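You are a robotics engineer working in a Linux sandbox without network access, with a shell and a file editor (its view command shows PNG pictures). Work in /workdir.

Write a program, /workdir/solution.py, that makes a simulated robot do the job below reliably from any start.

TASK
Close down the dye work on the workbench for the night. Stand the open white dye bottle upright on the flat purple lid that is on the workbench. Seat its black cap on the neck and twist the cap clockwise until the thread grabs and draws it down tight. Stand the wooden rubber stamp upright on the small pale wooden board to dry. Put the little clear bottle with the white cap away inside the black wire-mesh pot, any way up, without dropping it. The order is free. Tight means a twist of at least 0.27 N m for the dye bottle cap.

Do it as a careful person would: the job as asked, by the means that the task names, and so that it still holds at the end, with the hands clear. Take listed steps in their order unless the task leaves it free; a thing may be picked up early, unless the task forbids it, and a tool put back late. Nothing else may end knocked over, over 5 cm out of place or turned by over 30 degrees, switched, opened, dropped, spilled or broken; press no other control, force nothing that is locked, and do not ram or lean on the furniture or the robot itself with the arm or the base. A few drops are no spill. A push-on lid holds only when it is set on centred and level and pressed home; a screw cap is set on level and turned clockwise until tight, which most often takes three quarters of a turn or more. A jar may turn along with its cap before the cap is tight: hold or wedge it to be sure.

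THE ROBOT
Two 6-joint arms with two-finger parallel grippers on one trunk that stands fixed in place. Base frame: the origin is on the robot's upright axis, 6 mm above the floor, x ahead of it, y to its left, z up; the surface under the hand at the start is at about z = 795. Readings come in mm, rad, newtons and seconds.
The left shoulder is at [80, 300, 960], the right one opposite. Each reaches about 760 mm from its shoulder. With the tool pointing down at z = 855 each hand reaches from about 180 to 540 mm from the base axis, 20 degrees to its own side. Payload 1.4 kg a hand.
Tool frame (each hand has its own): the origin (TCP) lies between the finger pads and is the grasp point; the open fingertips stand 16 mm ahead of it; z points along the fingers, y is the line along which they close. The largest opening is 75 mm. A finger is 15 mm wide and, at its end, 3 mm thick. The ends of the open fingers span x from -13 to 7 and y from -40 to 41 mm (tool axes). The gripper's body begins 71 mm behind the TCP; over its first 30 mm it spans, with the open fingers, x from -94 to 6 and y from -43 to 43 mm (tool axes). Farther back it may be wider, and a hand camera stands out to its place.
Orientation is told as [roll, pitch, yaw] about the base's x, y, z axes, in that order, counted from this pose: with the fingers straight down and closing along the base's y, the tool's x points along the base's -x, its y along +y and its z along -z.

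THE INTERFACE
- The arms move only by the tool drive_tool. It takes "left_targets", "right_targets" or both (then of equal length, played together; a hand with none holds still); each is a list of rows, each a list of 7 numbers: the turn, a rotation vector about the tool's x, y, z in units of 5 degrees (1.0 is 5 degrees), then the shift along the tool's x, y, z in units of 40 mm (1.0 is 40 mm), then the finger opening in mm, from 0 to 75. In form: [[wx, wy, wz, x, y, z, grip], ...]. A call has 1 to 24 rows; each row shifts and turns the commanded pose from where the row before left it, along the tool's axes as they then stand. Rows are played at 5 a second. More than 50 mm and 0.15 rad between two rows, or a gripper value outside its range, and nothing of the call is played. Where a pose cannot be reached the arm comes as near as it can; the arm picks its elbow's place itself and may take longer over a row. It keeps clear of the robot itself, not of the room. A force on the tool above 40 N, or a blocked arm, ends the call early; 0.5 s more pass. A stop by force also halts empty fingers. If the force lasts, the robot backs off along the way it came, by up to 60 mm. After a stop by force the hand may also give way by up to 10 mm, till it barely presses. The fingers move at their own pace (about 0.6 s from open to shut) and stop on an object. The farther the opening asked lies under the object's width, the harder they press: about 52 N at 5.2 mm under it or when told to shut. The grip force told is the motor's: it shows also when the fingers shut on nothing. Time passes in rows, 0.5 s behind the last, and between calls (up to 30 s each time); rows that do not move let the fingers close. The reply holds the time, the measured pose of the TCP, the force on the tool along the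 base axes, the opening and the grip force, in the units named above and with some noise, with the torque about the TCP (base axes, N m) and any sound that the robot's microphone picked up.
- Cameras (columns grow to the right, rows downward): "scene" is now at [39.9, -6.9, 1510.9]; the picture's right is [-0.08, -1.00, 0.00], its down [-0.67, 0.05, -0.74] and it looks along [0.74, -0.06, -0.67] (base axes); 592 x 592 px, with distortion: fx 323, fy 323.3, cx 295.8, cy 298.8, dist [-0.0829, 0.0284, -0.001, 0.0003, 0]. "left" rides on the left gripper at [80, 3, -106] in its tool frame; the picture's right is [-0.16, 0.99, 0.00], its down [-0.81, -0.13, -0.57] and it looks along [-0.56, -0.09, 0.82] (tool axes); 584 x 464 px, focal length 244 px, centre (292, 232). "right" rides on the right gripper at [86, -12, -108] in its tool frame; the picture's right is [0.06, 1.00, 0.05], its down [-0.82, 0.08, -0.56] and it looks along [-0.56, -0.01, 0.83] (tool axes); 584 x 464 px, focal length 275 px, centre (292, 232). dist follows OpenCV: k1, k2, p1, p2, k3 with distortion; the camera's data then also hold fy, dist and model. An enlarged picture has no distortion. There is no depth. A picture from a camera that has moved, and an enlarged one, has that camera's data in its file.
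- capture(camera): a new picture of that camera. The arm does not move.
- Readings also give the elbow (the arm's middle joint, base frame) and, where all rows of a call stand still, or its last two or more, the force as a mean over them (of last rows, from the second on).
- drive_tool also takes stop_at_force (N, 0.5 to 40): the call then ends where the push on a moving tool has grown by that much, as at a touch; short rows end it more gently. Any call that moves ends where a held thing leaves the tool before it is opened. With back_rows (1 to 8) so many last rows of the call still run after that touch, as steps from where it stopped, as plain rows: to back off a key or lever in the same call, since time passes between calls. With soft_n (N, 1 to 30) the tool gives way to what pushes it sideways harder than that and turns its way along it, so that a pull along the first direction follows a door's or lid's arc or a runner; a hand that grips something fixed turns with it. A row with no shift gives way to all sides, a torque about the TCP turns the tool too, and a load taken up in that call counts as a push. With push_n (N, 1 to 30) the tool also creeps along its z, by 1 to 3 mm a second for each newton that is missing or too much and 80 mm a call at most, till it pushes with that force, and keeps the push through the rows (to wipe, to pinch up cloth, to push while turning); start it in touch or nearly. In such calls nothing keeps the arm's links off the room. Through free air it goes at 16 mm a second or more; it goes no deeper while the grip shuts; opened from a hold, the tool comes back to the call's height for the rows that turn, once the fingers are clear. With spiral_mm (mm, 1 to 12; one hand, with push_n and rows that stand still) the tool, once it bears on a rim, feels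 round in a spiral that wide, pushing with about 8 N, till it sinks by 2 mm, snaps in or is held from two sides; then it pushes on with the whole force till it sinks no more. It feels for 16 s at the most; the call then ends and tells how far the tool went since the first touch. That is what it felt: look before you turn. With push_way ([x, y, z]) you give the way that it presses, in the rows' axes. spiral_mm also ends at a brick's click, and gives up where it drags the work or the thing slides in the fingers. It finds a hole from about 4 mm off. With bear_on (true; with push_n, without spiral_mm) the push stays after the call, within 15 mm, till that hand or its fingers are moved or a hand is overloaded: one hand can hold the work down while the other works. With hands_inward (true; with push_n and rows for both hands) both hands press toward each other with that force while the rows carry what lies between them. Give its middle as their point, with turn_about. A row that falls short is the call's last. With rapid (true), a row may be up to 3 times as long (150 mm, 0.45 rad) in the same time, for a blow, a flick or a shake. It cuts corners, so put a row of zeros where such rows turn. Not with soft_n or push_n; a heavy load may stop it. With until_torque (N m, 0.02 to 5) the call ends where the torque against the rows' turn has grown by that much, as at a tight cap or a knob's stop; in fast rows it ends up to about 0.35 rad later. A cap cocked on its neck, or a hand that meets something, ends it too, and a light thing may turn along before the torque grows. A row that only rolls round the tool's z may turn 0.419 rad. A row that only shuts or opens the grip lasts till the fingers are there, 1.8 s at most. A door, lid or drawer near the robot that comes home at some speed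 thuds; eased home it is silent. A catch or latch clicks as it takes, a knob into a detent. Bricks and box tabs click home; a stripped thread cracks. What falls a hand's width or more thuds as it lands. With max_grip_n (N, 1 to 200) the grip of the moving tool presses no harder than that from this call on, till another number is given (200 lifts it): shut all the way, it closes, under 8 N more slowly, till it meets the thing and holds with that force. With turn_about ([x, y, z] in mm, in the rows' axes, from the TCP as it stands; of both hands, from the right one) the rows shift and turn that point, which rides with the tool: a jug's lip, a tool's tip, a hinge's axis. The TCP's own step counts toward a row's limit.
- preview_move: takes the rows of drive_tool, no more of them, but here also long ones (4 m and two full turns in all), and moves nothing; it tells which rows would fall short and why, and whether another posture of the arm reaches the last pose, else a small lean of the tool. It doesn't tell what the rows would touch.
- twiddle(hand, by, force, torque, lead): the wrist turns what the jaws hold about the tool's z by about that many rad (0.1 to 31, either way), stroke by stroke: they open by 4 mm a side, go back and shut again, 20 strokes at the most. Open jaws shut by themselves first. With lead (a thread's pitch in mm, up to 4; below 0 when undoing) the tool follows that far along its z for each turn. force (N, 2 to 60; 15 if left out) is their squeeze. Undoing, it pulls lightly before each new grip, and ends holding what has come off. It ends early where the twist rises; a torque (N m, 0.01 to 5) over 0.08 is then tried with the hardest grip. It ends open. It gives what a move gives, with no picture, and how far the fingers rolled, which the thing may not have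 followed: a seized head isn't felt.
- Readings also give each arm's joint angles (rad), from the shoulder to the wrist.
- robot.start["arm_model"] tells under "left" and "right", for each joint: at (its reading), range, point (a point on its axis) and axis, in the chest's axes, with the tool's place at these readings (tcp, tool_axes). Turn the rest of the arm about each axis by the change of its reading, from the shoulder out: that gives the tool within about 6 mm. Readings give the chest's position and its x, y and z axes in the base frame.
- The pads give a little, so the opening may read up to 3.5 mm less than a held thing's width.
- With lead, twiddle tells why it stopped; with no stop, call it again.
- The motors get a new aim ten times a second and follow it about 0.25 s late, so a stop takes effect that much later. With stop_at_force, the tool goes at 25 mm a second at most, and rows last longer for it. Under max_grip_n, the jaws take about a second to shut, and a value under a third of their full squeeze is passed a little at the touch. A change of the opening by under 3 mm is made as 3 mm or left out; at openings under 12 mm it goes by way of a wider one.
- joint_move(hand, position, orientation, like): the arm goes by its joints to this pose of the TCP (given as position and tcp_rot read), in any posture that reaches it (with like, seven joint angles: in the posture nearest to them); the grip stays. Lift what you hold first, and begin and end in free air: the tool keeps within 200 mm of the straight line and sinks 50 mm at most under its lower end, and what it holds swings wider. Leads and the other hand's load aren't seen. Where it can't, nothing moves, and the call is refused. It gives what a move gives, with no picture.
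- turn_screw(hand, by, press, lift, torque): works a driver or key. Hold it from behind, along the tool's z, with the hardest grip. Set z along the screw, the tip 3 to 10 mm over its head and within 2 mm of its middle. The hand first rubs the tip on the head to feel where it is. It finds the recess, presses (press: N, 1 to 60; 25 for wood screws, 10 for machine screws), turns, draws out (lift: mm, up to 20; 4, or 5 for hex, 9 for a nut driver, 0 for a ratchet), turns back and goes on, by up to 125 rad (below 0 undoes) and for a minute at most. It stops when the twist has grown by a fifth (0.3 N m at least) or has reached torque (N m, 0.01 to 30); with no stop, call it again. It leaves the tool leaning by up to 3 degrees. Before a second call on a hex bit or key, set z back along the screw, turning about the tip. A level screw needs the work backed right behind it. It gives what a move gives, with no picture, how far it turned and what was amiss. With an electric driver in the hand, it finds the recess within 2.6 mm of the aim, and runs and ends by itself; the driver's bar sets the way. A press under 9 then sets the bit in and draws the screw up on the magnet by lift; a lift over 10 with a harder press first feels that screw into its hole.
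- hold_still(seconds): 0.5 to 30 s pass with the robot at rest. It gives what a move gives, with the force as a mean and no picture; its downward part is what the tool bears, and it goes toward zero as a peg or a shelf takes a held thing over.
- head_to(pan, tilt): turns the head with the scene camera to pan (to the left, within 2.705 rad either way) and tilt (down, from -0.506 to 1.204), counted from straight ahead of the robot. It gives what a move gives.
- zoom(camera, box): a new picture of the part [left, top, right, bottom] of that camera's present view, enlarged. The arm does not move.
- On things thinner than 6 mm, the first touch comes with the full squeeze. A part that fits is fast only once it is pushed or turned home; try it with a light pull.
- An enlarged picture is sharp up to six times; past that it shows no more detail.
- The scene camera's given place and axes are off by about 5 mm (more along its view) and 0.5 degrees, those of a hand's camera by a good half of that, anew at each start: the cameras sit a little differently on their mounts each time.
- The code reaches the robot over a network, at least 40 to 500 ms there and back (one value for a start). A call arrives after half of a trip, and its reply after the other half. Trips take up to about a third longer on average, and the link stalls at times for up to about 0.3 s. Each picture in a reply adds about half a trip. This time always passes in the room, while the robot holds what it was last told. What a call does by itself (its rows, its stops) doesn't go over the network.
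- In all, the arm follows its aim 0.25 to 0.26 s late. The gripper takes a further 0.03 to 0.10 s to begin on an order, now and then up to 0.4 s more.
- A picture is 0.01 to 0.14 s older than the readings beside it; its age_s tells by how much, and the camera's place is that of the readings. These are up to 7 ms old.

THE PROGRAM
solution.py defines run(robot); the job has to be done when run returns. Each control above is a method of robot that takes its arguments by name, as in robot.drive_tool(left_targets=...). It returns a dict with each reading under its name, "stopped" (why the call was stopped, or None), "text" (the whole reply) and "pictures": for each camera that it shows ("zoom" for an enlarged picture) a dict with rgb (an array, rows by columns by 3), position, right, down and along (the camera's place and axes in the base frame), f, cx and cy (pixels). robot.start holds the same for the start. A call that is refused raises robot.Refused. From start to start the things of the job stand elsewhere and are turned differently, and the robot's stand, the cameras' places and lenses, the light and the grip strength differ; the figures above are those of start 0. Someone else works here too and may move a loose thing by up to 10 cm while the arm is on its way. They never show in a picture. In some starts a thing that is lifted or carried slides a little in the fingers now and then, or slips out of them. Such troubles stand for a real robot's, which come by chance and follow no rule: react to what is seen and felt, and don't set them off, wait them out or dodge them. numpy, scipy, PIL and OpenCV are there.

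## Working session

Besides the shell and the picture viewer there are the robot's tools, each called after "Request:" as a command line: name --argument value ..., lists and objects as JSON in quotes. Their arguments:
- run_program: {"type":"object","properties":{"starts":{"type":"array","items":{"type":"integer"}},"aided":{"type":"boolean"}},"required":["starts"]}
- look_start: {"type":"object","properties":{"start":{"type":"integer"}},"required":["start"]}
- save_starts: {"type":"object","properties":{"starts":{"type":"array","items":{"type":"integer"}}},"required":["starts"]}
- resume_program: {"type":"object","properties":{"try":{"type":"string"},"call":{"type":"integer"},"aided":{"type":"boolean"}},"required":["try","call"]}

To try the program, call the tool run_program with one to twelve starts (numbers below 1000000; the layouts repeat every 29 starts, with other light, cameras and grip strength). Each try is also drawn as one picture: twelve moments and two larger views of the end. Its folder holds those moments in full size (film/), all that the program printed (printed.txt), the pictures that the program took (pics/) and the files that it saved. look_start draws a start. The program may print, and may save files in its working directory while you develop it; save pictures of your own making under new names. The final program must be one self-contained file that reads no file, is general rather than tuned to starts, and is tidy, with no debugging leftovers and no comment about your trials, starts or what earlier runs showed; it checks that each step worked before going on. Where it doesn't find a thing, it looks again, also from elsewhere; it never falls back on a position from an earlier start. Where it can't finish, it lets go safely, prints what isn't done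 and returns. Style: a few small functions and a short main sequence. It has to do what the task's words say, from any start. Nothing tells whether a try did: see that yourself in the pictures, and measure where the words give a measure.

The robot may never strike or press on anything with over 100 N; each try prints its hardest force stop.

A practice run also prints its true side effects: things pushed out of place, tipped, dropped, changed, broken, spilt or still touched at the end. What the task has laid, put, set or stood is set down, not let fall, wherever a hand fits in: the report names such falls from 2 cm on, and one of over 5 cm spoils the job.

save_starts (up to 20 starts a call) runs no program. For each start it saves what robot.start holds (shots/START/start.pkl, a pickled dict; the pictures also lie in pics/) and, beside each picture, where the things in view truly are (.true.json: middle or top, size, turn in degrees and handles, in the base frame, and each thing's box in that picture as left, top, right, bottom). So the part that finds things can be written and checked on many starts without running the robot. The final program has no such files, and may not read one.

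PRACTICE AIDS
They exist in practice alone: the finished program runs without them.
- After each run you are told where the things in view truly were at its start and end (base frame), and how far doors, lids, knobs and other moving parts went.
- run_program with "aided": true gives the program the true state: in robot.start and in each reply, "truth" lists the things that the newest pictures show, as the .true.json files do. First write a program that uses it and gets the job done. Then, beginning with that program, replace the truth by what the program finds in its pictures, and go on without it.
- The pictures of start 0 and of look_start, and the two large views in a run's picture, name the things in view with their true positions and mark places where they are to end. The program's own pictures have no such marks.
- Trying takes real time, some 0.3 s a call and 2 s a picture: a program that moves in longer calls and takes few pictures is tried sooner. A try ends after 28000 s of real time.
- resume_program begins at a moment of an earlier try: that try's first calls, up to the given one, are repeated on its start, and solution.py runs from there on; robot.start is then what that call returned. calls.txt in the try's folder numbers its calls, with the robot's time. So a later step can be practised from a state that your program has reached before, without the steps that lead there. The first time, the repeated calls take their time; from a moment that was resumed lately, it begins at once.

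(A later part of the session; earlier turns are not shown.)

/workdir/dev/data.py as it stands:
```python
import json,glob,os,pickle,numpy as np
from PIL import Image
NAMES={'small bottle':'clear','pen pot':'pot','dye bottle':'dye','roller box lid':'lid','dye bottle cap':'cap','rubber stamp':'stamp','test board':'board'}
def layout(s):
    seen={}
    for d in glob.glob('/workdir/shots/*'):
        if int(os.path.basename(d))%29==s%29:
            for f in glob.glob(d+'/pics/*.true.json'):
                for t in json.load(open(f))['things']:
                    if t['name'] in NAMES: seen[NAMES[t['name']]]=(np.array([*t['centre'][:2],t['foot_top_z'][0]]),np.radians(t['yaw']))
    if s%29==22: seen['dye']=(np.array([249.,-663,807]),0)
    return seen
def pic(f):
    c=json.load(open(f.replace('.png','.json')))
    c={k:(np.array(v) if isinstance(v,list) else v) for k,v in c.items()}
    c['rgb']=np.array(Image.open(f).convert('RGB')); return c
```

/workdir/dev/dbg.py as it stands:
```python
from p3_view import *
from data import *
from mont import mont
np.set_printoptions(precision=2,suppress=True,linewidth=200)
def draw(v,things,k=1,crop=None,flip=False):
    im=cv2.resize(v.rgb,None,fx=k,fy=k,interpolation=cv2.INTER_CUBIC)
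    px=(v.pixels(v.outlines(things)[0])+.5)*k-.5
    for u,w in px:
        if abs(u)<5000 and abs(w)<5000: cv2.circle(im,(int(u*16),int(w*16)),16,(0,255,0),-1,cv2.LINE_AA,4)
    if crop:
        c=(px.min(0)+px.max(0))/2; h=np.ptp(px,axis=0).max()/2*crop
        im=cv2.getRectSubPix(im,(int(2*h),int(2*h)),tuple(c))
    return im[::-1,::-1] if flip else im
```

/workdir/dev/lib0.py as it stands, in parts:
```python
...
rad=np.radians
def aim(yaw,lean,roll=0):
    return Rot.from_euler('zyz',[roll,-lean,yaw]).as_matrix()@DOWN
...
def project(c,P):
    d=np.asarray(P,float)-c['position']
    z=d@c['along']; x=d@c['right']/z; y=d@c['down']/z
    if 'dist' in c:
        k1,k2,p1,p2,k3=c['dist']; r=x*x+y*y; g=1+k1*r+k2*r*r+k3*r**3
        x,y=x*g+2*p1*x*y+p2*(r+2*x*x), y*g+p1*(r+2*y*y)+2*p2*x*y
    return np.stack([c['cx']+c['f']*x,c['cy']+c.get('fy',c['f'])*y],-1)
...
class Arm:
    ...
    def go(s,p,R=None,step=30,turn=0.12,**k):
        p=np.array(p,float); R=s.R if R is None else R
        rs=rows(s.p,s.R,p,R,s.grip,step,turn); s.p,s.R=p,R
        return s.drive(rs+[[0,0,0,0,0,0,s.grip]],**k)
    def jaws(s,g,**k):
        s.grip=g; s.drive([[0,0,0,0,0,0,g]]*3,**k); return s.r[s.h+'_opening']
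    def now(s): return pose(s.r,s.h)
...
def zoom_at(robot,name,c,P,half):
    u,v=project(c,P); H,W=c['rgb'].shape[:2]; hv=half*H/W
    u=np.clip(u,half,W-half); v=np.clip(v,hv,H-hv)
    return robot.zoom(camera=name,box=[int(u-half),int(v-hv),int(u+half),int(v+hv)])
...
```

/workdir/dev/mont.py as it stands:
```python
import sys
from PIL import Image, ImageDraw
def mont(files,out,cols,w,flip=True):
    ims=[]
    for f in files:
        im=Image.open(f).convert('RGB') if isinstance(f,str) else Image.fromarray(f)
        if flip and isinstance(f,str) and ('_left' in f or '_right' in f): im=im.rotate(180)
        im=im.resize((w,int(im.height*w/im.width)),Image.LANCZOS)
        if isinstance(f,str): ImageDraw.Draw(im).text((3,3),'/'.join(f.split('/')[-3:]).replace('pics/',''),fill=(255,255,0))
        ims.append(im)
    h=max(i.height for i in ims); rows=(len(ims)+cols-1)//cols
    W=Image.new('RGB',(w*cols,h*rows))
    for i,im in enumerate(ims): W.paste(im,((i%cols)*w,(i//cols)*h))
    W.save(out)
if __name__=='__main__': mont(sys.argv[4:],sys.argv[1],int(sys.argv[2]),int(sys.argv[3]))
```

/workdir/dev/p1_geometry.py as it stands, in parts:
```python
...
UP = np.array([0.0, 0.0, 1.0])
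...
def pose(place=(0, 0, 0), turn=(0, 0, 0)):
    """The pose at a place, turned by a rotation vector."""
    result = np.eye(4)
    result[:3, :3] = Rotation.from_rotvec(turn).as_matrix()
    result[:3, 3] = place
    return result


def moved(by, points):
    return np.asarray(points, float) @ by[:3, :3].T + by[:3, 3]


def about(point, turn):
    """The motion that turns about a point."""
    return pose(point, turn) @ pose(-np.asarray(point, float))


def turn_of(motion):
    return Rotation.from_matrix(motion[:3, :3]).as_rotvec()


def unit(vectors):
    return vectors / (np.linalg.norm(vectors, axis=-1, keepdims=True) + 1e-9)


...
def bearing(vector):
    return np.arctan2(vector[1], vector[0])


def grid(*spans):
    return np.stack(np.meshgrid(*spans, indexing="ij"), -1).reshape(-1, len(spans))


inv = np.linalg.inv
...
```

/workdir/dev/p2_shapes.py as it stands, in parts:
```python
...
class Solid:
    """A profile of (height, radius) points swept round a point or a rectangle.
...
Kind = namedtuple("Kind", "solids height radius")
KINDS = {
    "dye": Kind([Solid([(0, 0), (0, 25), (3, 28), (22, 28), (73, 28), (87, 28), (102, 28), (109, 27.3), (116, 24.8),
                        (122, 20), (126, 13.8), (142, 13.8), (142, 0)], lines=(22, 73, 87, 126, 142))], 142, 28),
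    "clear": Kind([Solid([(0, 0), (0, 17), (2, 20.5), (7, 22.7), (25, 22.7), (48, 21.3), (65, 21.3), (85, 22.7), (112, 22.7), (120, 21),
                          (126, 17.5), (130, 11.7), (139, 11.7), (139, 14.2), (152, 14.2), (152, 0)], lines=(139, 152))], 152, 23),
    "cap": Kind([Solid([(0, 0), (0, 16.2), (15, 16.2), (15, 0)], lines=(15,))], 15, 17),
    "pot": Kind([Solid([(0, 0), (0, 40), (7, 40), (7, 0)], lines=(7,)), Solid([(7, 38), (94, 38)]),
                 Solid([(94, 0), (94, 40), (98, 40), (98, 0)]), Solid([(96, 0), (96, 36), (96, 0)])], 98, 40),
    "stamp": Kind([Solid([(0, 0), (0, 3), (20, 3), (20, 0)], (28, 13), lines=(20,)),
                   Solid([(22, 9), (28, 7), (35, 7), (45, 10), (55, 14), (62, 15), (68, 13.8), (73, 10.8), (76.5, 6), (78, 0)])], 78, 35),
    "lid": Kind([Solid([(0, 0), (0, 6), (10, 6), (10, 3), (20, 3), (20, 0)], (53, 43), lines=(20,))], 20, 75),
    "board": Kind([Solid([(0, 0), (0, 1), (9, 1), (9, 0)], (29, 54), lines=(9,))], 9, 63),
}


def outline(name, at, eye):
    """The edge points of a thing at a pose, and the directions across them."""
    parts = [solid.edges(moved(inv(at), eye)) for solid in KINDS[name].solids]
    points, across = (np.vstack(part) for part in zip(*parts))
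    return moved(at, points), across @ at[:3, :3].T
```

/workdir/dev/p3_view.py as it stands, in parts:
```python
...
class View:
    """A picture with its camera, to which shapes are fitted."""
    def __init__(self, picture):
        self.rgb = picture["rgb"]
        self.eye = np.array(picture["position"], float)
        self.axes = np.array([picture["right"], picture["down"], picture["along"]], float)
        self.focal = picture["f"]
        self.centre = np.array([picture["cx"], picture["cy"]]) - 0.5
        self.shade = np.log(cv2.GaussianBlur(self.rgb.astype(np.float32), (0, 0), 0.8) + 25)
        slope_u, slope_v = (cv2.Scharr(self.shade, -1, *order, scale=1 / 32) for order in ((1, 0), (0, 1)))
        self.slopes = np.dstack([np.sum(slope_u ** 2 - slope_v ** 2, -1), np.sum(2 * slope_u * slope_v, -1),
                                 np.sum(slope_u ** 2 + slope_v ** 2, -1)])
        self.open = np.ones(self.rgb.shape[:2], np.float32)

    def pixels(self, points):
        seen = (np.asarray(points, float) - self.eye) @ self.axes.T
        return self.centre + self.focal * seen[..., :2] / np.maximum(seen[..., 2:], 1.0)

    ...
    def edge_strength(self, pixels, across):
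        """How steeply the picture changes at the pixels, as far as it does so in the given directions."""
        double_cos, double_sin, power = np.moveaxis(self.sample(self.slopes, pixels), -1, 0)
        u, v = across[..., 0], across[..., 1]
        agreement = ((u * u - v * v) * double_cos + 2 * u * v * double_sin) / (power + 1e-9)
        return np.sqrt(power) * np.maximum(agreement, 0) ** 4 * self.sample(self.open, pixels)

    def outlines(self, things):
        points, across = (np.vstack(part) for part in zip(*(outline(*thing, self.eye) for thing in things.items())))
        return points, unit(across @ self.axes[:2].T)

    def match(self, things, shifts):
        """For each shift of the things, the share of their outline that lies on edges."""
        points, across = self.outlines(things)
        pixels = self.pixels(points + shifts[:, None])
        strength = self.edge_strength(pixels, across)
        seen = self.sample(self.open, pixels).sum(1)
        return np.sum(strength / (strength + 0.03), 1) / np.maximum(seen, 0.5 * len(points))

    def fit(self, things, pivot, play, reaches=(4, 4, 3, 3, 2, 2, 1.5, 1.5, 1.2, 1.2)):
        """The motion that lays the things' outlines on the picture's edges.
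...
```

View /tmp/m.png

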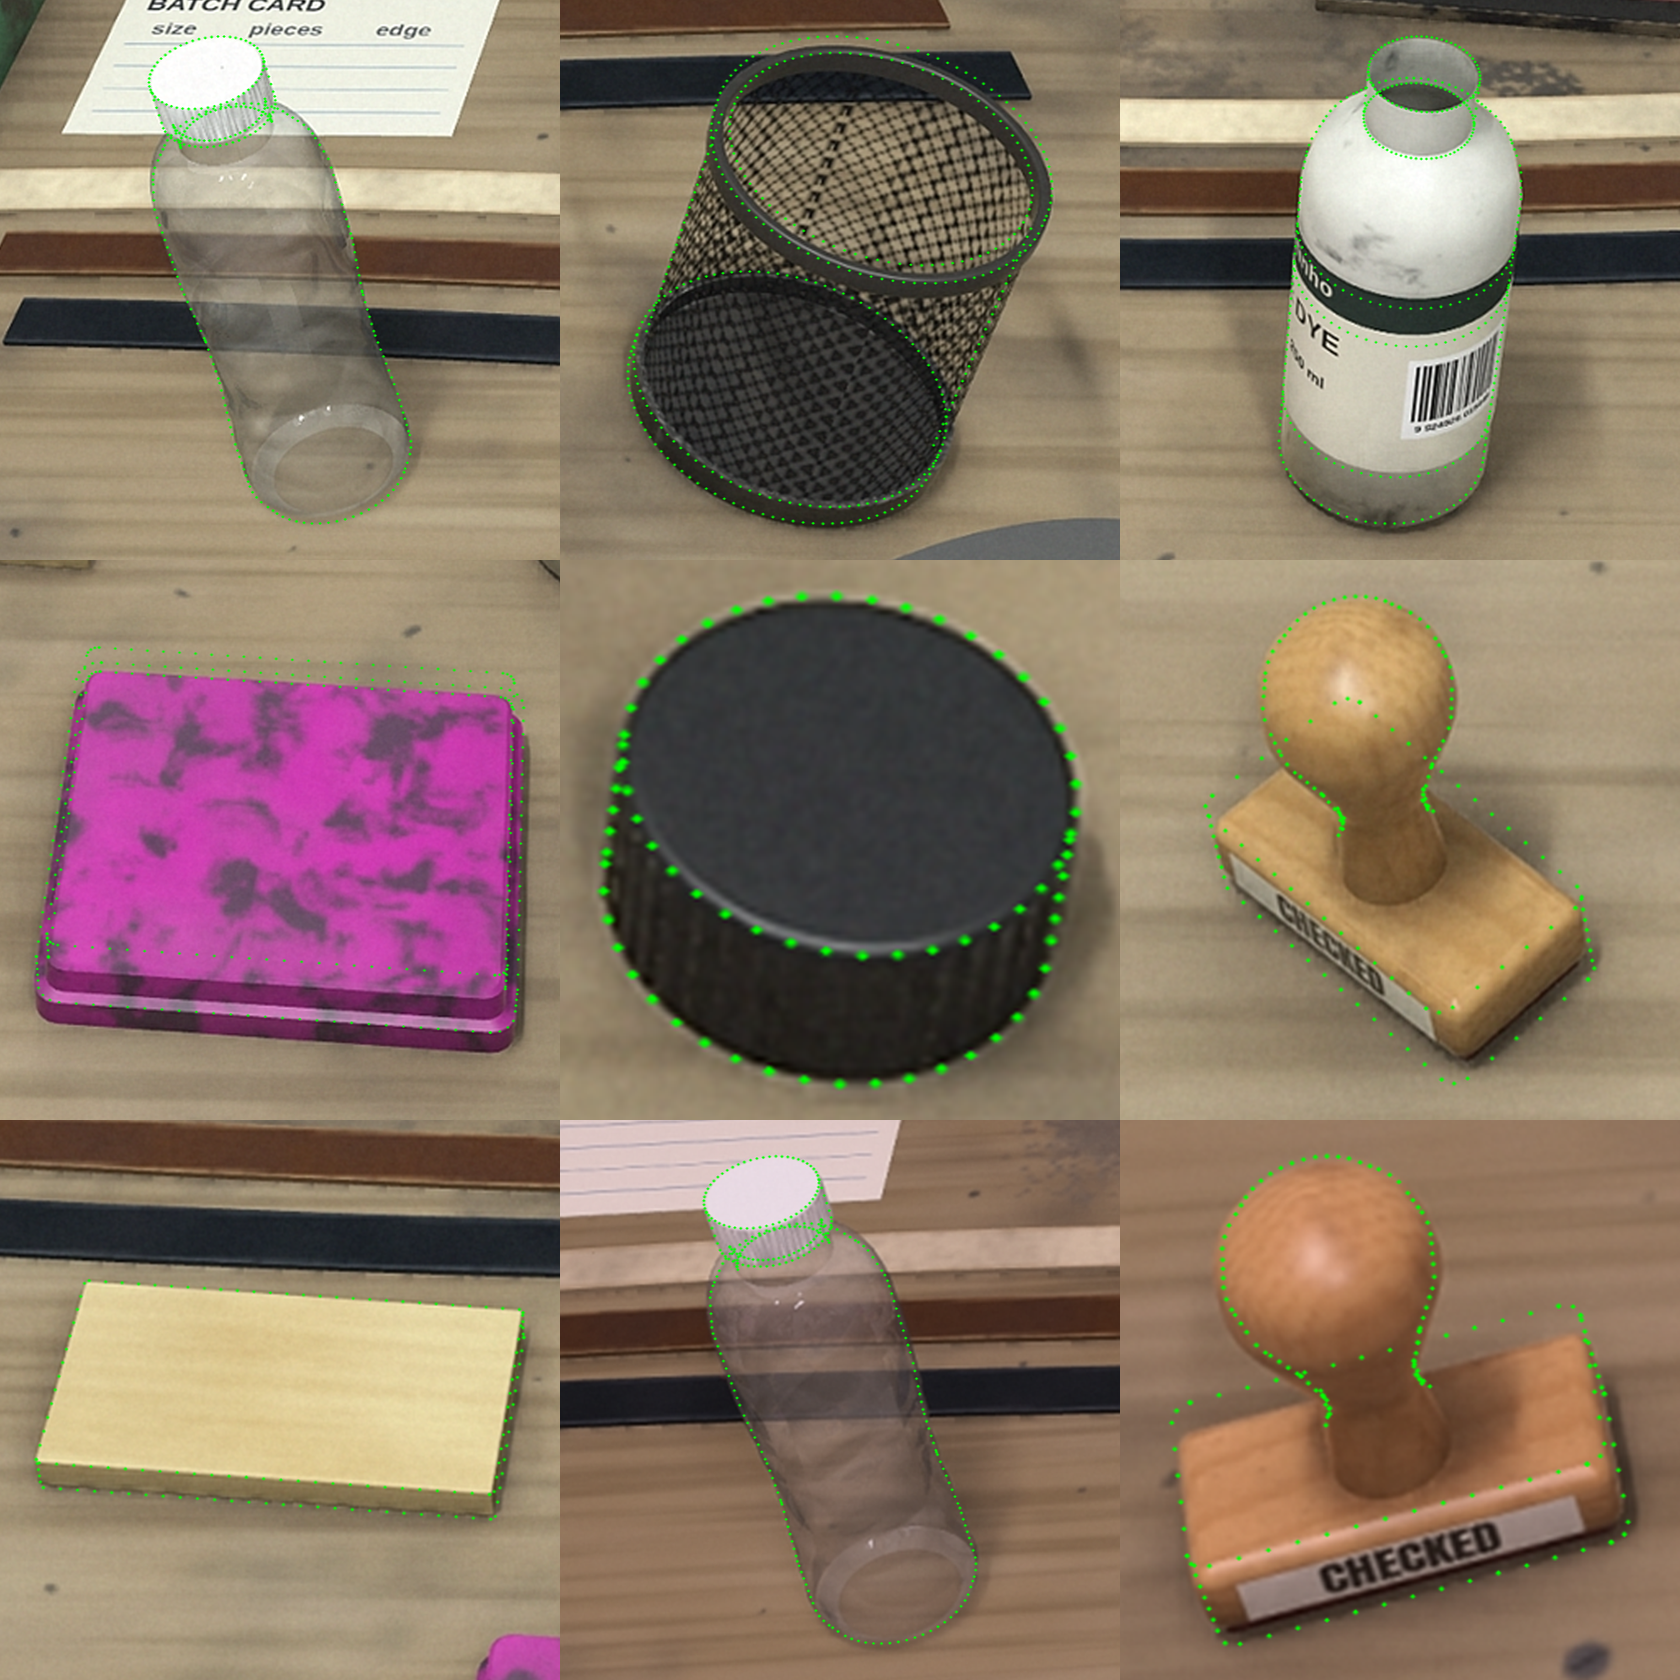

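```bash
cd /workdir/dev; cat > t3.py <<'EOF'
from dbg import *
import p2_shapes
from scipy.optimize import least_squares
def mk(n,p):
    if n=='dye': return [Solid([(0,0),(0,p['R']-p['b']),(p['b']*.3,p['R']-p['b']*.3),(p['b'],p['R']),(p['l0'],p['R']),(p['l1'],p['R']),(p['l2'],p['R']),(102,p['R']),(109,p['r1']),(116,p['r2']),(122,p['r3']),(p['zn'],p['rn']),(142,p['rn']),(142,0)],lines=(p['l0'],p['l1'],p['l2'],p['zn'],142))]
    if n=='clear': return [Solid([(0,0),(0,p['b0']),(2,p['b1']),(7,p['R']),(25,p['R']),(48,p['w']),(65,p['w']),(85,p['R2']),(112,p['R2']),(120,p['r1']),(126,p['r2']),(p['zs'],11.7),(p['zc'],11.7),(p['zc'],p['rc']),(152,p['rc']),(152,0)],lines=(152,))]
    if n=='cap': return [Solid([(0,0),(0,p['r']),(p['h'],p['r']),(p['h'],0)],lines=(p['h'],))]
    if n=='pot': return [Solid([(0,0),(0,p['rb']),(p['hb'],p['rb']),(p['hb'],0)]),Solid([(30,p['rm']),(80,p['rm'])]),Solid([(p['z0'],p['ri']),(p['z0'],p['ro']),(p['z1'],p['ro']),(p['z1'],p['ri']),(p['z0'],p['ri']),(p['z0'],p['ro'])])]
    if n=='stamp': return [Solid([(p['z0'],0),(p['z0'],3),(p['h'],3),(p['h'],0)],(p['a'],p['b'])),Solid([(45,p['r0']),(55,p['r1']),(62,p['r2']),(68,p['r3']),(73,p['r4']),(76.5,p['r5']),(78,0)])]
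    if n=='lid': return [Solid([(0,0),(0,6),(p['h0'],6),(p['h0'],p['r']),(p['h'],p['r']),(p['h'],0)],(p['a'],p['b']),lines=(p['h'],))]
    if n=='board': return [Solid([(0,0),(0,1),(p['h'],1),(p['h'],0)],(p['a'],p['b']),lines=(p['h'],))]
PAR=dict(dye=dict(R=28,b=4,l0=23,l1=78,l2=92,r1=27.3,r2=24.8,r3=20,zn=126,rn=13.8),clear=dict(b0=17,b1=20.5,R=22.7,w=21.3,R2=22.7,r1=21,r2=17.5,zs=130,zc=139,rc=14.2),cap=dict(r=16.2,h=15),
 pot=dict(rb=40,hb=7,rm=38,z0=92,z1=97.5,ri=37,ro=40),stamp=dict(z0=3,h=17,a=28,b=12.5,r0=10,r1=14.5,r2=15.5,r3=14.2,r4=11,r5=6.5),lid=dict(h0=10,h=20,r=3,a=53,b=43),board=dict(h=9,a=29,b=54))
def setk(n): KINDS[n]=KINDS[n]._replace(solids=mk(n,PAR[n]))
for n in PAR: setk(n)
obs=[]
for d in sorted(glob.glob('../runs/00[67]_*')):
    s=int(d.split('start')[1]); T=layout(s); o=[]
    pics=[pic(f) for f in sorted(glob.glob(d+'/pics/*zoom.png'))]
    for n,(P,y) in T.items():
        best=None
        for c in pics:
            ax=np.array([c['right'],c['down'],c['along']]); q=(outline(n,pose(P,y*UP),c['position'])[0]-c['position'])@ax.T; px=c['f']*q[:,:2]/q[:,2:]+[c['cx'],c['cy']]
            if px.min()>25 and px.max()<567 and (best is None or c['f']>best[0]['f']): best=c,px
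        if best is None: continue
        c,px=best; lo=np.maximum(px.min(0)-60,0).astype(int); hi=(px.max(0)+60).astype(int)
        c=dict(c,rgb=c['rgb'][lo[1]:hi[1],lo[0]:hi[0]],cx=c['cx']-lo[0],cy=c['cy']-lo[1])
        v=View(c); at=pose(P,y*UP)
        sh=grid(np.arange(-32,32,1.),np.arange(-22,22,1.),[0]); m=v.match({n:at},sh); at=pose(sh[m.argmax()])@at
        o.append([n,v,at,P])
    obs.append((d,o))
flat=np.array([1e-4,1e-4,.03,10,10,1e-3])
def recal():
    for d,o in obs:
        for e in o: e[2]=e[1].fit({e[0]:e[2]},e[2][:3,3],flat)@e[2]
        eye=o[0][1].eye
        def res(x):
            D=pose(x[3:])@about(eye,x[:3]); return np.r_[np.concatenate([900*(unit(moved(D,P+UP*KINDS[n].height/2)-eye)-unit(moved(at,UP*KINDS[n].height/2)-eye)) for n,v,at,P in o]),x[:3]/.02,x[3:]/12]
        r=least_squares(res,np.zeros(6),loss='soft_l1',x_scale=[.01]*3+[5]*3); D=pose(r.x[3:])@about(eye,r.x[:3])
        for e in o:
            e[2]=D@pose(e[3],bearing(e[2][:3,0])*UP); e[2]=e[1].fit({e[0]:e[2]},e[2][:3,3],flat)@e[2]
        yield d[8:],np.degrees(r.x[:3]),r.x[3:],np.abs(r.fun).max().round(1),moved(D,o[0][3])-o[0][3]
def score(n):
    t=[]
    for d,o in obs:
        for e in o:
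            if e[0]==n:
                pts,ac=e[1].outlines({n:e[2]}); st=e[1].edge_strength(e[1].pixels(pts)[None],ac); t.append(np.mean(st/(st+.1)))
    return np.mean(t)
for it in range(4):
    out=list(recal())
    for n,p in PAR.items():
        for k in p:
            v0=p[k]; sc=[]; ds=np.array([-1,-.5,-.25,0,.25,.5,1])*(3 if it==0 else 1 if it<3 else .4)
            for dv in ds: p[k]=v0+dv; setk(n); sc.append(score(n))
            p[k]=round(float(v0+ds[np.argmax(sc)]),2); setk(n)
for r in out: print(*r)
for n in PAR: print(n,PAR[n],score(n).round(2))
for n in PAR:
    dz=[(e[1].fit({n:e[2]},e[2][:3,3],np.array([1e-4,1e-4,.03,50,50,50]))@e[2]-e[2])[2,3] for d,o in obs for e in o if e[0]==n]
    print(n,np.mean(dz).round(1),np.std(dz).round(1))
EOF
time python3 t3.py
```

```text
006_start0 [-0.25  0.34  0.32] [ 3.39  1.1  -3.89] 0.3 [-2.38  1.83 -9.12]
006_start10 [ 0.04 -0.89 -0.14] [-1.92 -3.18 -8.45] 0.8 [ 9.69 -4.46  2.5 ]
006_start14 [ 0.04 -0.53 -0.37] [-2.54  4.14  0.44] 0.7 [2.63 0.59 6.06]
006_start2 [ 0.15 -0.4  -0.47] [ 3.5   4.33 -2.73] 0.4 [11.32  1.01  2.62]
006_start3 [ 0.27  0.06 -0.27] [-3.57 -0.34 -2.74] 0.3 [-2.65 -0.28 -1.8 ]
006_start7 [0.34 0.07 0.34] [-2.82  8.11 -0.5 ] 0.7 [-5.52 16.39  0.58]
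007_start14 [ 0.22 -0.37 -0.19] [-2.28  1.69  2.8 ] 0.8 [1.69 2.42 6.05]
007_start15 [ 0.39 -0.28  0.03] [ 1.55 -1.37 -3.62] 0.5 [4.74 3.73 2.16]
007_start19 [-0.32 -0.24 -0.22] [ 5.77 -0.83 -6.41] 2.3 [ 7.75 -7.36 -2.18]
007_start2 [ 0.12 -0.39 -0.46] [ 2.88  4.66 -3.52] 1.1 [10.4   0.96  1.55]
007_start22 [-0.47  0.43 -0.39] [17.79  0.08 -9.61] 3.9 [ 10.97  -9.25 -11.82]
007_start25 [ 0.13  0.04 -0.1 ] [ 2.51 -0.49 -6.65] 0.6 [ 2.27 -0.03 -6.77]
007_start29 [ 0.08 -0.59 -0.19] [-1.25 -0.35  1.95] 0.5 [ 6.94 -1.64  9.53]
007_start3 [ 0.19  0.01 -0.26] [-4.35  0.78 -3.71] 0.4 [-2.87  0.08 -2.64]
007_start7 [0.35 0.09 0.45] [-2.4   6.47 -1.04] 0.5 [-5.91 16.03 -0.21]
007_start8 [-0.38 -0.23  0.08] [ 0.33 -2.1   2.44] 0.5 [ 2.75 -5.84  3.01]
dye {'R': 28.1, 'b': 4.65, 'l0': 25.1, 'l1': 78.2, 'l2': 91.0, 'r1': 26.7, 'r2': 24.8, 'r3': 18.85, 'zn': 126.6, 'rn': 13.4} 0.58
clear {'b0': 11.6, 'b1': 22.5, 'R': 23.05, 'w': 21.65, 'R2': 23.45, 'r1': 21.85, 'r2': 16.35, 'zs': 131.1, 'zc': 139.85, 'rc': 14.2} 0.34
cap {'r': 16.05, 'h': 14.0} 0.68
pot {'rb': 39.65, 'hb': 8.95, 'rm': 39.5, 'z0': 92.5, 'z1': 97.95, 'ri': 38.0, 'ro': 40.75} 0.44
stamp {'z0': 6.15, 'h': 15.25, 'a': 27.9, 'b': 12.25, 'r0': 10.35, 'r1': 14.6, 'r2': 15.75, 'r3': 15.05, 'r4': 11.35, 'r5': 7.4} 0.39
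lid {'h0': 15.4, 'h': 18.4, 'r': 3.35, 'a': 52.6, 'b': 42.9} 0.44
board {'h': 8.75, 'a': 28.65, 'b': 53.5} 0.54
dye 0.3 0.8
clear -0.4 3.0
cap -1.0 2.5
pot -1.0 0.8
stamp 1.0 2.1
lid -1.1 8.1
board 7.8 4.5
real	0m25.096s
user	0m24.847s
sys	0m0.905s
```

```bash
cd /workdir/dev; python3 - <<'EOF'
s=open('t3.py').read()
s=s.replace("Solid([(0,0),(0,6),(p['h0'],6),(p['h0'],p['r']),(p['h'],p['r']),(p['h'],0)],(p['a'],p['b']),lines=(p['h'],))","Solid([(0,0),(0,6),(8,6),(p['h'],p['r']),(p['h'],0)],(p['a'],p['b']),lines=(p['h'],))").replace("h0=10,h=20","h=19")
s=s.replace("for r in out: print(*r)","")
s+='''
ims=[draw(e[1],{e[0]:e[2]},2,1.15) for d,o in obs[:2] for e in o if e[0] in ('lid','board','pot','stamp')]
mont(ims,'/tmp/m.png',4,450)
'''
open('t3.py','w').write(s)
EOF
python3 t3.py | grep -e lid -e board
```

```text
lid {'h': 18.65, 'r': 2.85, 'a': 52.8, 'b': 43.0} 0.49
board {'h': 8.65, 'a': 28.65, 'b': 53.5} 0.54
lid -1.1 5.7
board 7.1 2.7
```

View /tmp/m.png

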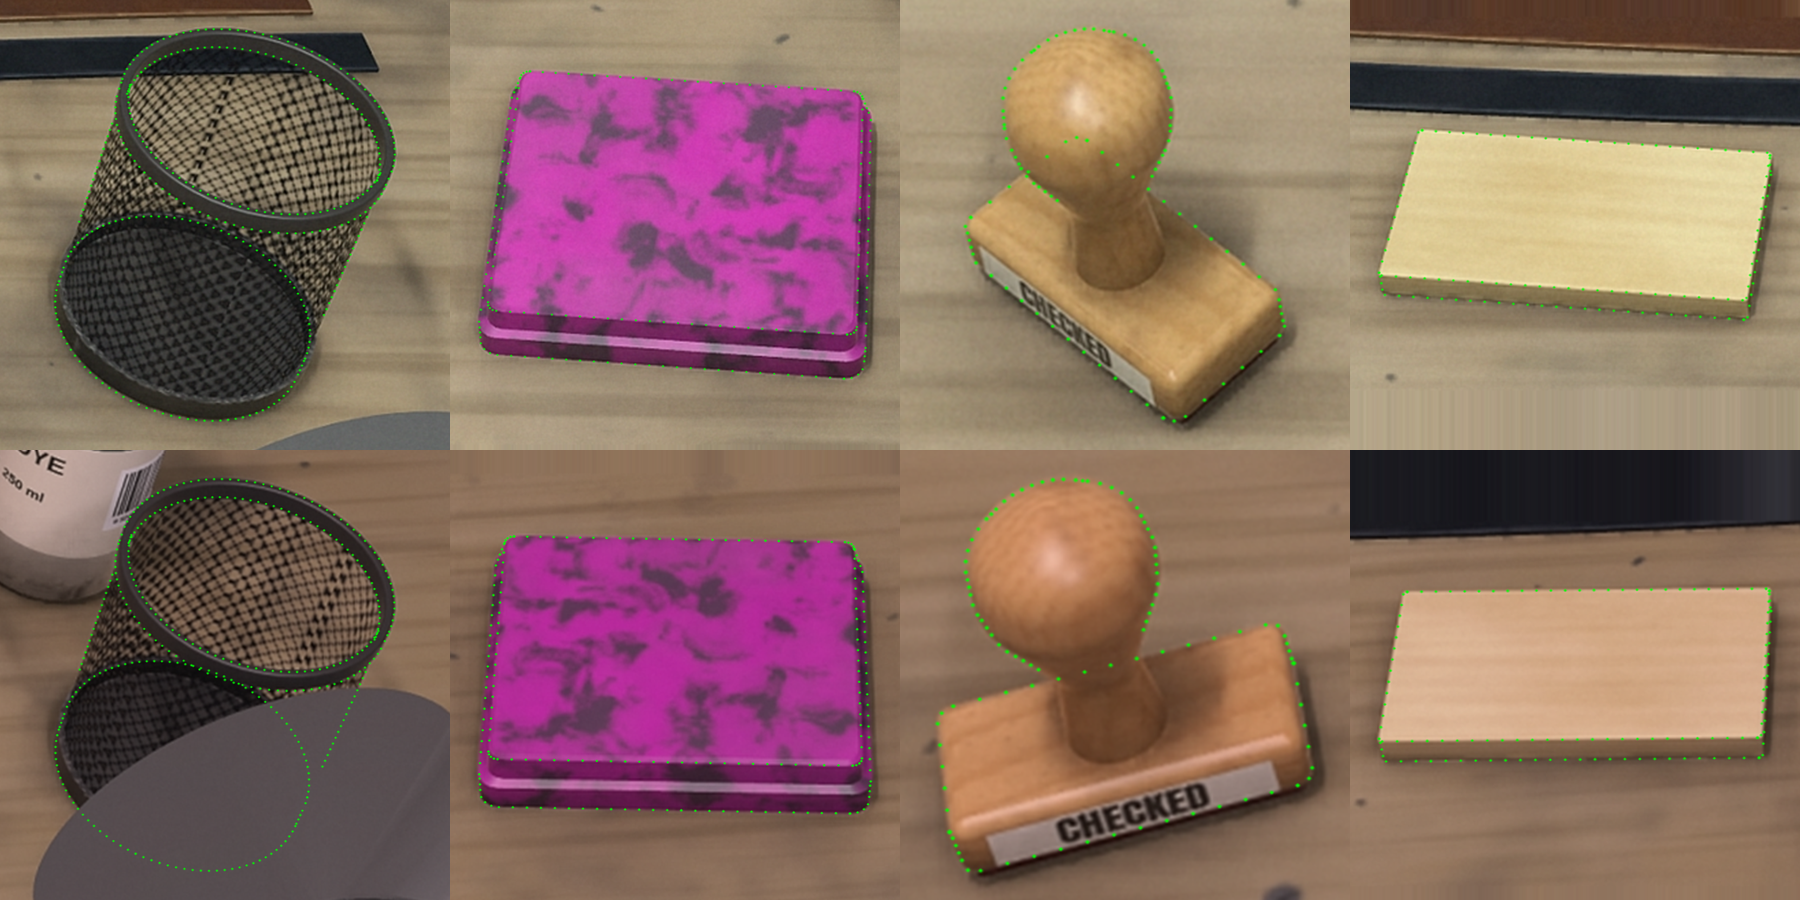

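```bash
cd /workdir/dev; python3 - <<'EOF'
s=open('p2_shapes.py').read()
a=s.index('KINDS = {'); b=s.index('def outline')
s=s[:a]+'''KINDS = {
    "dye": Kind([Solid([(0, 0), (0, 23.5), (1.4, 26.7), (4.6, 28.1), (25, 28.1), (78, 28.1), (91, 28.1), (102, 28),
                        (109, 26.8), (116, 24.5), (122, 19), (126.5, 13.4), (142, 13.4), (142, 0)],
                       lines=(25, 78, 91, 126.5, 142))], 142, 28),
    "clear": Kind([Solid([(0, 0), (0, 16), (2, 21.5), (7, 23), (25, 23), (48, 21.6), (65, 21.6), (85, 23.3),
                          (112, 23.3), (120, 21.6), (126, 16.5), (131, 11.7), (139.5, 11.7), (139.5, 14.2),
                          (152, 14.2), (152, 0)], lines=(152,))], 152, 24),
    "cap": Kind([Solid([(0, 0), (0, 16.1), (14.3, 16.1), (14.3, 0)], lines=(14.3,))], 15, 17),
    "pot": Kind([Solid([(0, 0), (0, 39), (8.5, 39.6), (8.5, 0)]), Solid([(30, 39.5), (80, 39.5)]),
                 Solid([(92.5, 38), (92.5, 40.3), (98, 40.3), (98, 38), (92.5, 38), (92.5, 40.3)])], 98, 41),
    "stamp": Kind([Solid([(5, 0), (5, 3), (15.5, 3), (15.5, 0)], (27.9, 12.3)),
                   Solid([(22, 8.5), (34, 7), (45, 10.3), (55, 14.7), (62, 15.8), (68, 14.8), (73, 11.4), (76.5, 7),
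                          (78, 0)])], 78, 35),
    "lid": Kind([Solid([(0, 0), (0, 6), (8, 6), (19, 3), (19, 0)], (52.8, 43), lines=(19,))], 20, 75),
    "board": Kind([Solid([(0, 0), (0, 1), (8.8, 1), (8.8, 0)], (28.9, 53.9), lines=(8.8,))], 9, 63),
}


'''+s[b:]
open('p2_shapes.py','w').write(s)
EOF
cat >> dbg.py <<'EOF'
import lib0
def truepose(c,T,tcp):
    v=View(c); things={n:pose(P,y*UP) for n,(P,y) in T.items()}
    things={n:a for n,a in things.items() if (a[:3,3]-v.eye)@v.axes[2]>40 and np.all(np.abs(v.pixels(a[:3,3])-v.centre)<v.centre+40)}
    pts,ac=v.outlines(things)
    g=grid(np.arange(-8,8,.4),np.arange(-5,5,.4),np.arange(-4,4.1,1.)); Rs=Rotation.from_rotvec(rad(g)@v.axes).as_matrix()
    px=v.pixels(np.einsum('kij,nj->kni',Rs,pts[::3]-v.eye)+v.eye); st=v.edge_strength(px,ac[::3]); m=(st/(st+.03)).mean(1)
    best=None
    for k in np.argsort(-m)[[0,2,5,10,20]]:
        D=about(v.eye,rad(g[k])@v.axes)
        for re in ((8,8,6,6,4,4,3,3),(3,2,2,1.5,1.5,1.2,1.2)):
            D=v.fit({n:D@a for n,a in things.items()},tcp,np.array([.05]*3+[8]*3),re)@D
        sc=v.match({n:D@a for n,a in things.items()},np.zeros((1,3)))[0]
        if best is None or sc>best[0]: best=sc,D
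    return best[0],best[1],v,things
EOF
cat > t4.py <<'EOF'
from dbg import *
ims=[]
for d in ['006_start0','006_start10','007_start29']:
    T=layout(int(d.split('start')[1])); print(d)
    for e in sorted([e for e in pickle.load(open(f'../runs/{d}/log.pkl','rb')) if e['hand']],key=lambda e:e['hand']):
        if d!='006_start0' and e['tag'][:2]=='o2': continue
        p,R=lib0.pose(e['read'],e['hand'])
        sc,D,v,things=truepose(e['cam'],T,p); E=inv(D)
        b=bearing(R[:,2]); F=pose(turn=b*UP)[:3,:3]
        print(e['hand'][0],'%-18s'%e['tag'],'%.2f'%sc,len(things),'rot',np.degrees(turn_of(E)@F).round(1),'pos',((moved(E,p)-p)@F).round(1))
EOF
time python3 t4.py
```

```text
006_start0
l o:rubber stamp     0.62 7 rot [-0.3  0.2  0.2] pos [-4.3 -2.2  2. ]
l h:rubber stamp     0.63 7 rot [-0.2  0.5  0.3] pos [-4.4 -0.7 -1.5]
l o2:rubber stamp    0.63 7 rot [-0.3  0.4  0.4] pos [-3.5 -1.2  2.6]
l o:small bottle     0.62 7 rot [-0.3  0.1  0.2] pos [-4.4 -2.6  1.5]
l h:small bottle     0.49 2 rot [-0.2  2.8  0.4] pos [-1.5 -1.7  0.1]
l o2:small bottle    0.62 7 rot [-0.2  0.1  0.4] pos [-4.2 -2.6  1.5]
l o:test board       0.59 7 rot [-0.3  0.3  0.2] pos [-3.5 -2.1  1.9]Traceback (most recent call last):
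  File "/workdir/dev/t4.py", line 8, in <module>
    sc,D,v,things=truepose(e['cam'],T,p); E=inv(D)
                  ~~~~~~~~^^^^^^^^^^^^^^
  File "/workdir/dev/dbg.py", line 18, in truepose
    pts,ac=v.outlines(things)
           ~~~~~~~~~~^^^^^^^^
  File "/workdir/dev/p3_view.py", line 42, in outlines
    points, across = (np.vstack(part) for part in zip(*(outline(*thing, self.eye) for thing in things.items())))
    ^^^^^^^^^^^^^^
ValueError: not enough values to unpack (expected 2, got 0)

real	0m6.345s
user	0m6.123s
sys	0m0.696s
```

```bash
cd /workdir/dev; sed -i 's/        sc,D,v,things=truepose(e\[.cam.\],T,p); E=inv(D)/        try: sc,D,v,things=truepose(e["cam"],T,p); E=inv(D)\n        except ValueError: continue\n        if len(things)<3: continue/' t4.py; python3 t4.py | tail -n +8
```

```text
l o2:test board      0.62 7 rot [-0.4  0.5  0.3] pos [-3.2 -2.   2.9]
r o:dye bottle       0.64 7 rot [-2.6  1.7  3. ] pos [-1.4  1.4 -1.3]
r h:dye bottle       0.69 5 rot [-3.3  1.8  1.7] pos [-0.7  2.4 -7.1]
r o2:dye bottle      0.65 7 rot [-2.6  1.8  2.8] pos [-0.7 -0.1 -1.1]
r o:dye bottle cap   0.64 7 rot [-2.5  1.8  3.1] pos [-0.9  1.1 -1. ]
r h:dye bottle cap   0.65 6 rot [-2.5  1.7  3. ] pos [-3.4  3.  -3.9]
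r o2:dye bottle cap  0.65 7 rot [-2.7  1.8  3. ] pos [-1.   1.6 -1.5]
r o:pen pot          0.73 5 rot [-2.7  1.8  3.2] pos [-1.1  4.  -1.3]
r o2:pen pot         0.73 5 rot [-2.8  2.   2.9] pos [-0.5  2.4 -1. ]
r o:roller box lid   0.66 7 rot [-2.8  1.5  3.1] pos [-2.2  0.7 -1.9]
r h:roller box lid   0.59 4 rot [-3.4  1.9  1.7] pos [-0.8  1.8 -7.7]
r o2:roller box lid  0.63 7 rot [-2.6  1.8  3.1] pos [-1.5 -1.4 -0.5]
006_start10
l o:rubber stamp     0.67 7 rot [-2.8 -0.9  0.1] pos [-1.6 -5.2  3.1]
l h:rubber stamp     0.58 6 rot [-2.6 -0.6 -0.1] pos [-3.5 -2.6  2.5]
l o:small bottle     0.65 7 rot [-2.8 -1.1  0. ] pos [-1.6 -4.5  3.1]
l o:test board       0.67 7 rot [-2.7 -0.8  0.1] pos [-1.8 -6.4  3. ]
r o:dye bottle       0.64 6 rot [0.5 5.5 1.2] pos [-0.8  1.2 -9.3]
r o:dye bottle cap   0.65 7 rot [0.5 5.2 1.1] pos [-2.1 -5.5 -8.7]
r h:dye bottle cap   0.61 6 rot [0.4 5.2 0.9] pos [-4.7 -5.7 -9.4]
r o:pen pot          0.66 6 rot [0.5 5.7 0.9] pos [-0.7  3.4 -8.5]
r h:pen pot          0.64 3 rot [0.1 4.9 0.6] pos [ -2.    2.1 -19.1]
r o:roller box lid   0.63 7 rot [0.5 5.2 1.2] pos [-2.6 -8.  -7.9]
r h:roller box lid   0.61 3 rot [-0.3  5.6  0.9] pos [ -2.6  -7.3 -18.4]
007_start29
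l o:rubber stamp     0.60 7 rot [-0.6  0.4  0.2] pos [-3.5 -1.6  1.9]
l h:rubber stamp     0.63 7 rot [-0.6  0.7  0.2] pos [-3.4 -0.2 -1.2]
l o:small bottle     0.60 6 rot [-0.5  0.3  0.3] pos [-3.9 -2.   2. ]
l o:test board       0.59 7 rot [-0.6  0.5  0.3] pos [-3.9 -1.5  1.9]
r o:dye bottle       0.65 7 rot [-2.8  2.1  3.1] pos [2.8 0.8 2.4]
r h:dye bottle       0.69 5 rot [-3.5  2.   1.7] pos [ 1.5  3.4 -3.7]
r o:dye bottle cap   0.65 7 rot [-2.8  2.2  3.1] pos [3.  0.4 2.3]
r h:dye bottle cap   0.59 6 rot [-2.7  2.   3. ] pos [ 0.6  2.4 -1.9]
r o:pen pot          0.74 5 rot [-2.9  2.2  3.3] pos [3.2 2.6 1.4]
r h:pen pot          0.74 3 rot [-3.4  1.9  2.6] pos [ 0.4  5.6 -0.8]
r o:roller box lid   0.66 7 rot [-2.9  2.   3. ] pos [1.9 0.1 1.4]
r h:roller box lid   0.56 5 rot [-3.5  1.9  1.7] pos [ 1.4  0.9 -3.3]
```

```bash
cd /workdir; cat dev/lib0.py > solution.py; cat >> solution.py <<'EOF'
def run(robot):
    L,Rr=Arm(robot,'left'),Arm(robot,'right'); log=[]
    for a in (L,Rr):
        a.go(a.p+[-60,0,60]); a.go([234,a.side*93,965.],aim(rad(-50*a.side),rad(72)))
        log.append(a.r['text'])
    c=robot.capture(camera='scene')['pictures']['scene']
    a=Rr
    P=np.array([400,-30,1080.]); v=P-c['position']; v/=np.linalg.norm(v)
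    z=np.cross(UP,v); z/=np.linalg.norm(z)
    a.go([350,-100,1060.],aim(rad(50),rad(80)))
    for R in (np.c_[v,np.cross(z,v),z],np.c_[np.cross(-v,z),-v,z]):
        a.go(P,R)
        for g in (75,30):
            a.jaws(g)
            p,Rm=a.now()
            r=zoom_at(robot,'scene',c,p+Rm@[-10,0,-110],c['f']*0.3)
            log.append((p,Rm,r['pictures']['zoom']))
    pickle.dump(log,open('log.pkl','wb'))
EOF
```

```text
(no output)
```

Request:
run_program --starts '[3]' --aided true

```text
start 3: the program ran to its end; ended at 27 s after 16 calls; force stops 0; side effects: none; picture: runs/008_start3/film.png
truly, at the start (base frame, mm): small bottle middle [707.0, 345.0, 881.0], turned 160.0 degrees; pen pot middle [579.0, -345.0, 856.0], turned 29.0 degrees; dye bottle middle [713.0, -289.0, 878.0], turned 131.0 degrees; roller box lid middle [685.0, -34.0, 817.0], turned 0.0 degrees; rubber stamp middle [613.0, 290.0, 846.0], turned 158.0 degrees; test board middle [683.0, 90.0, 811.0], turned 61.0 degrees; dye bottle cap middle [668.0, -177.0, 814.0], turned 30.0 degrees; bottle cap middle [707.0, 345.0, 952.0], turned 160.0 degrees
truly, at the end (base frame, mm): small bottle middle [707.0, 345.0, 881.0], turned 160.0 degrees; dye bottle middle [713.0, -289.0, 878.0], turned 131.0 degrees; roller box lid middle [685.0, -34.0, 817.0], turned 0.0 degrees; rubber stamp middle [613.0, 290.0, 846.0], turned 158.0 degrees; test board middle [683.0, 90.0, 811.0], turned 61.0 degrees
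```

```bash
cd /workdir/dev; cat > t5.py <<'EOF'
from dbg import *
log=pickle.load(open(sorted(glob.glob('../runs/*_start3'))[-1]+'/log.pkl','rb'))
print([l for l in log[1].split('\n') if 'position' in l or 'angles' in l])
ims=[]
for k,(p,R,c) in enumerate(log[2:5]):
    z,a=np.meshgrid(np.arange(-290,40,.4),np.arange(-130,130,.4))
    ax=R[:,1] if k<2 else R[:,0]; o=p+(R[:,0]*-44 if k<2 else 0)
    uv=lib0.project(c,o+z[...,None]*R[:,2]+a[...,None]*ax).astype(np.float32)
    im=cv2.remap(c['rgb'],uv[...,0],uv[...,1],cv2.INTER_CUBIC); im=(255*(im/255.)**.6).astype(np.uint8)
    for t in range(-280,40,20):
        for w in range(-120,130,20): cv2.circle(im,(int((t+290)/.4),int((w+130)/.4)),3 if t==0 or w==0 else 1,(255,0,0),-1)
    ims.append(im)
ims.append(np.array(Image.open(sorted(glob.glob(sorted(glob.glob('../runs/*_start3'))[-1]+'/pics/*scene.png'))[-1]).convert('RGB'))[100:566])
mont(ims,'/tmp/m.png',2,825)
EOF
python3 t5.py
```

```text
['left_position: [232.4, 92.2, 967.2]', 'left_joint angles: [0.881, -0.951, 0.0, 2.878, -0.038, 1.58, 0.012]', 'right_position: [231.0, -91.9, 967.8]', 'right_joint angles: [0.888, -0.958, 0.0, 2.878, -0.031, 1.585, 0.01]', 'chest position: [0.1, -0.1, 960.2]']
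```

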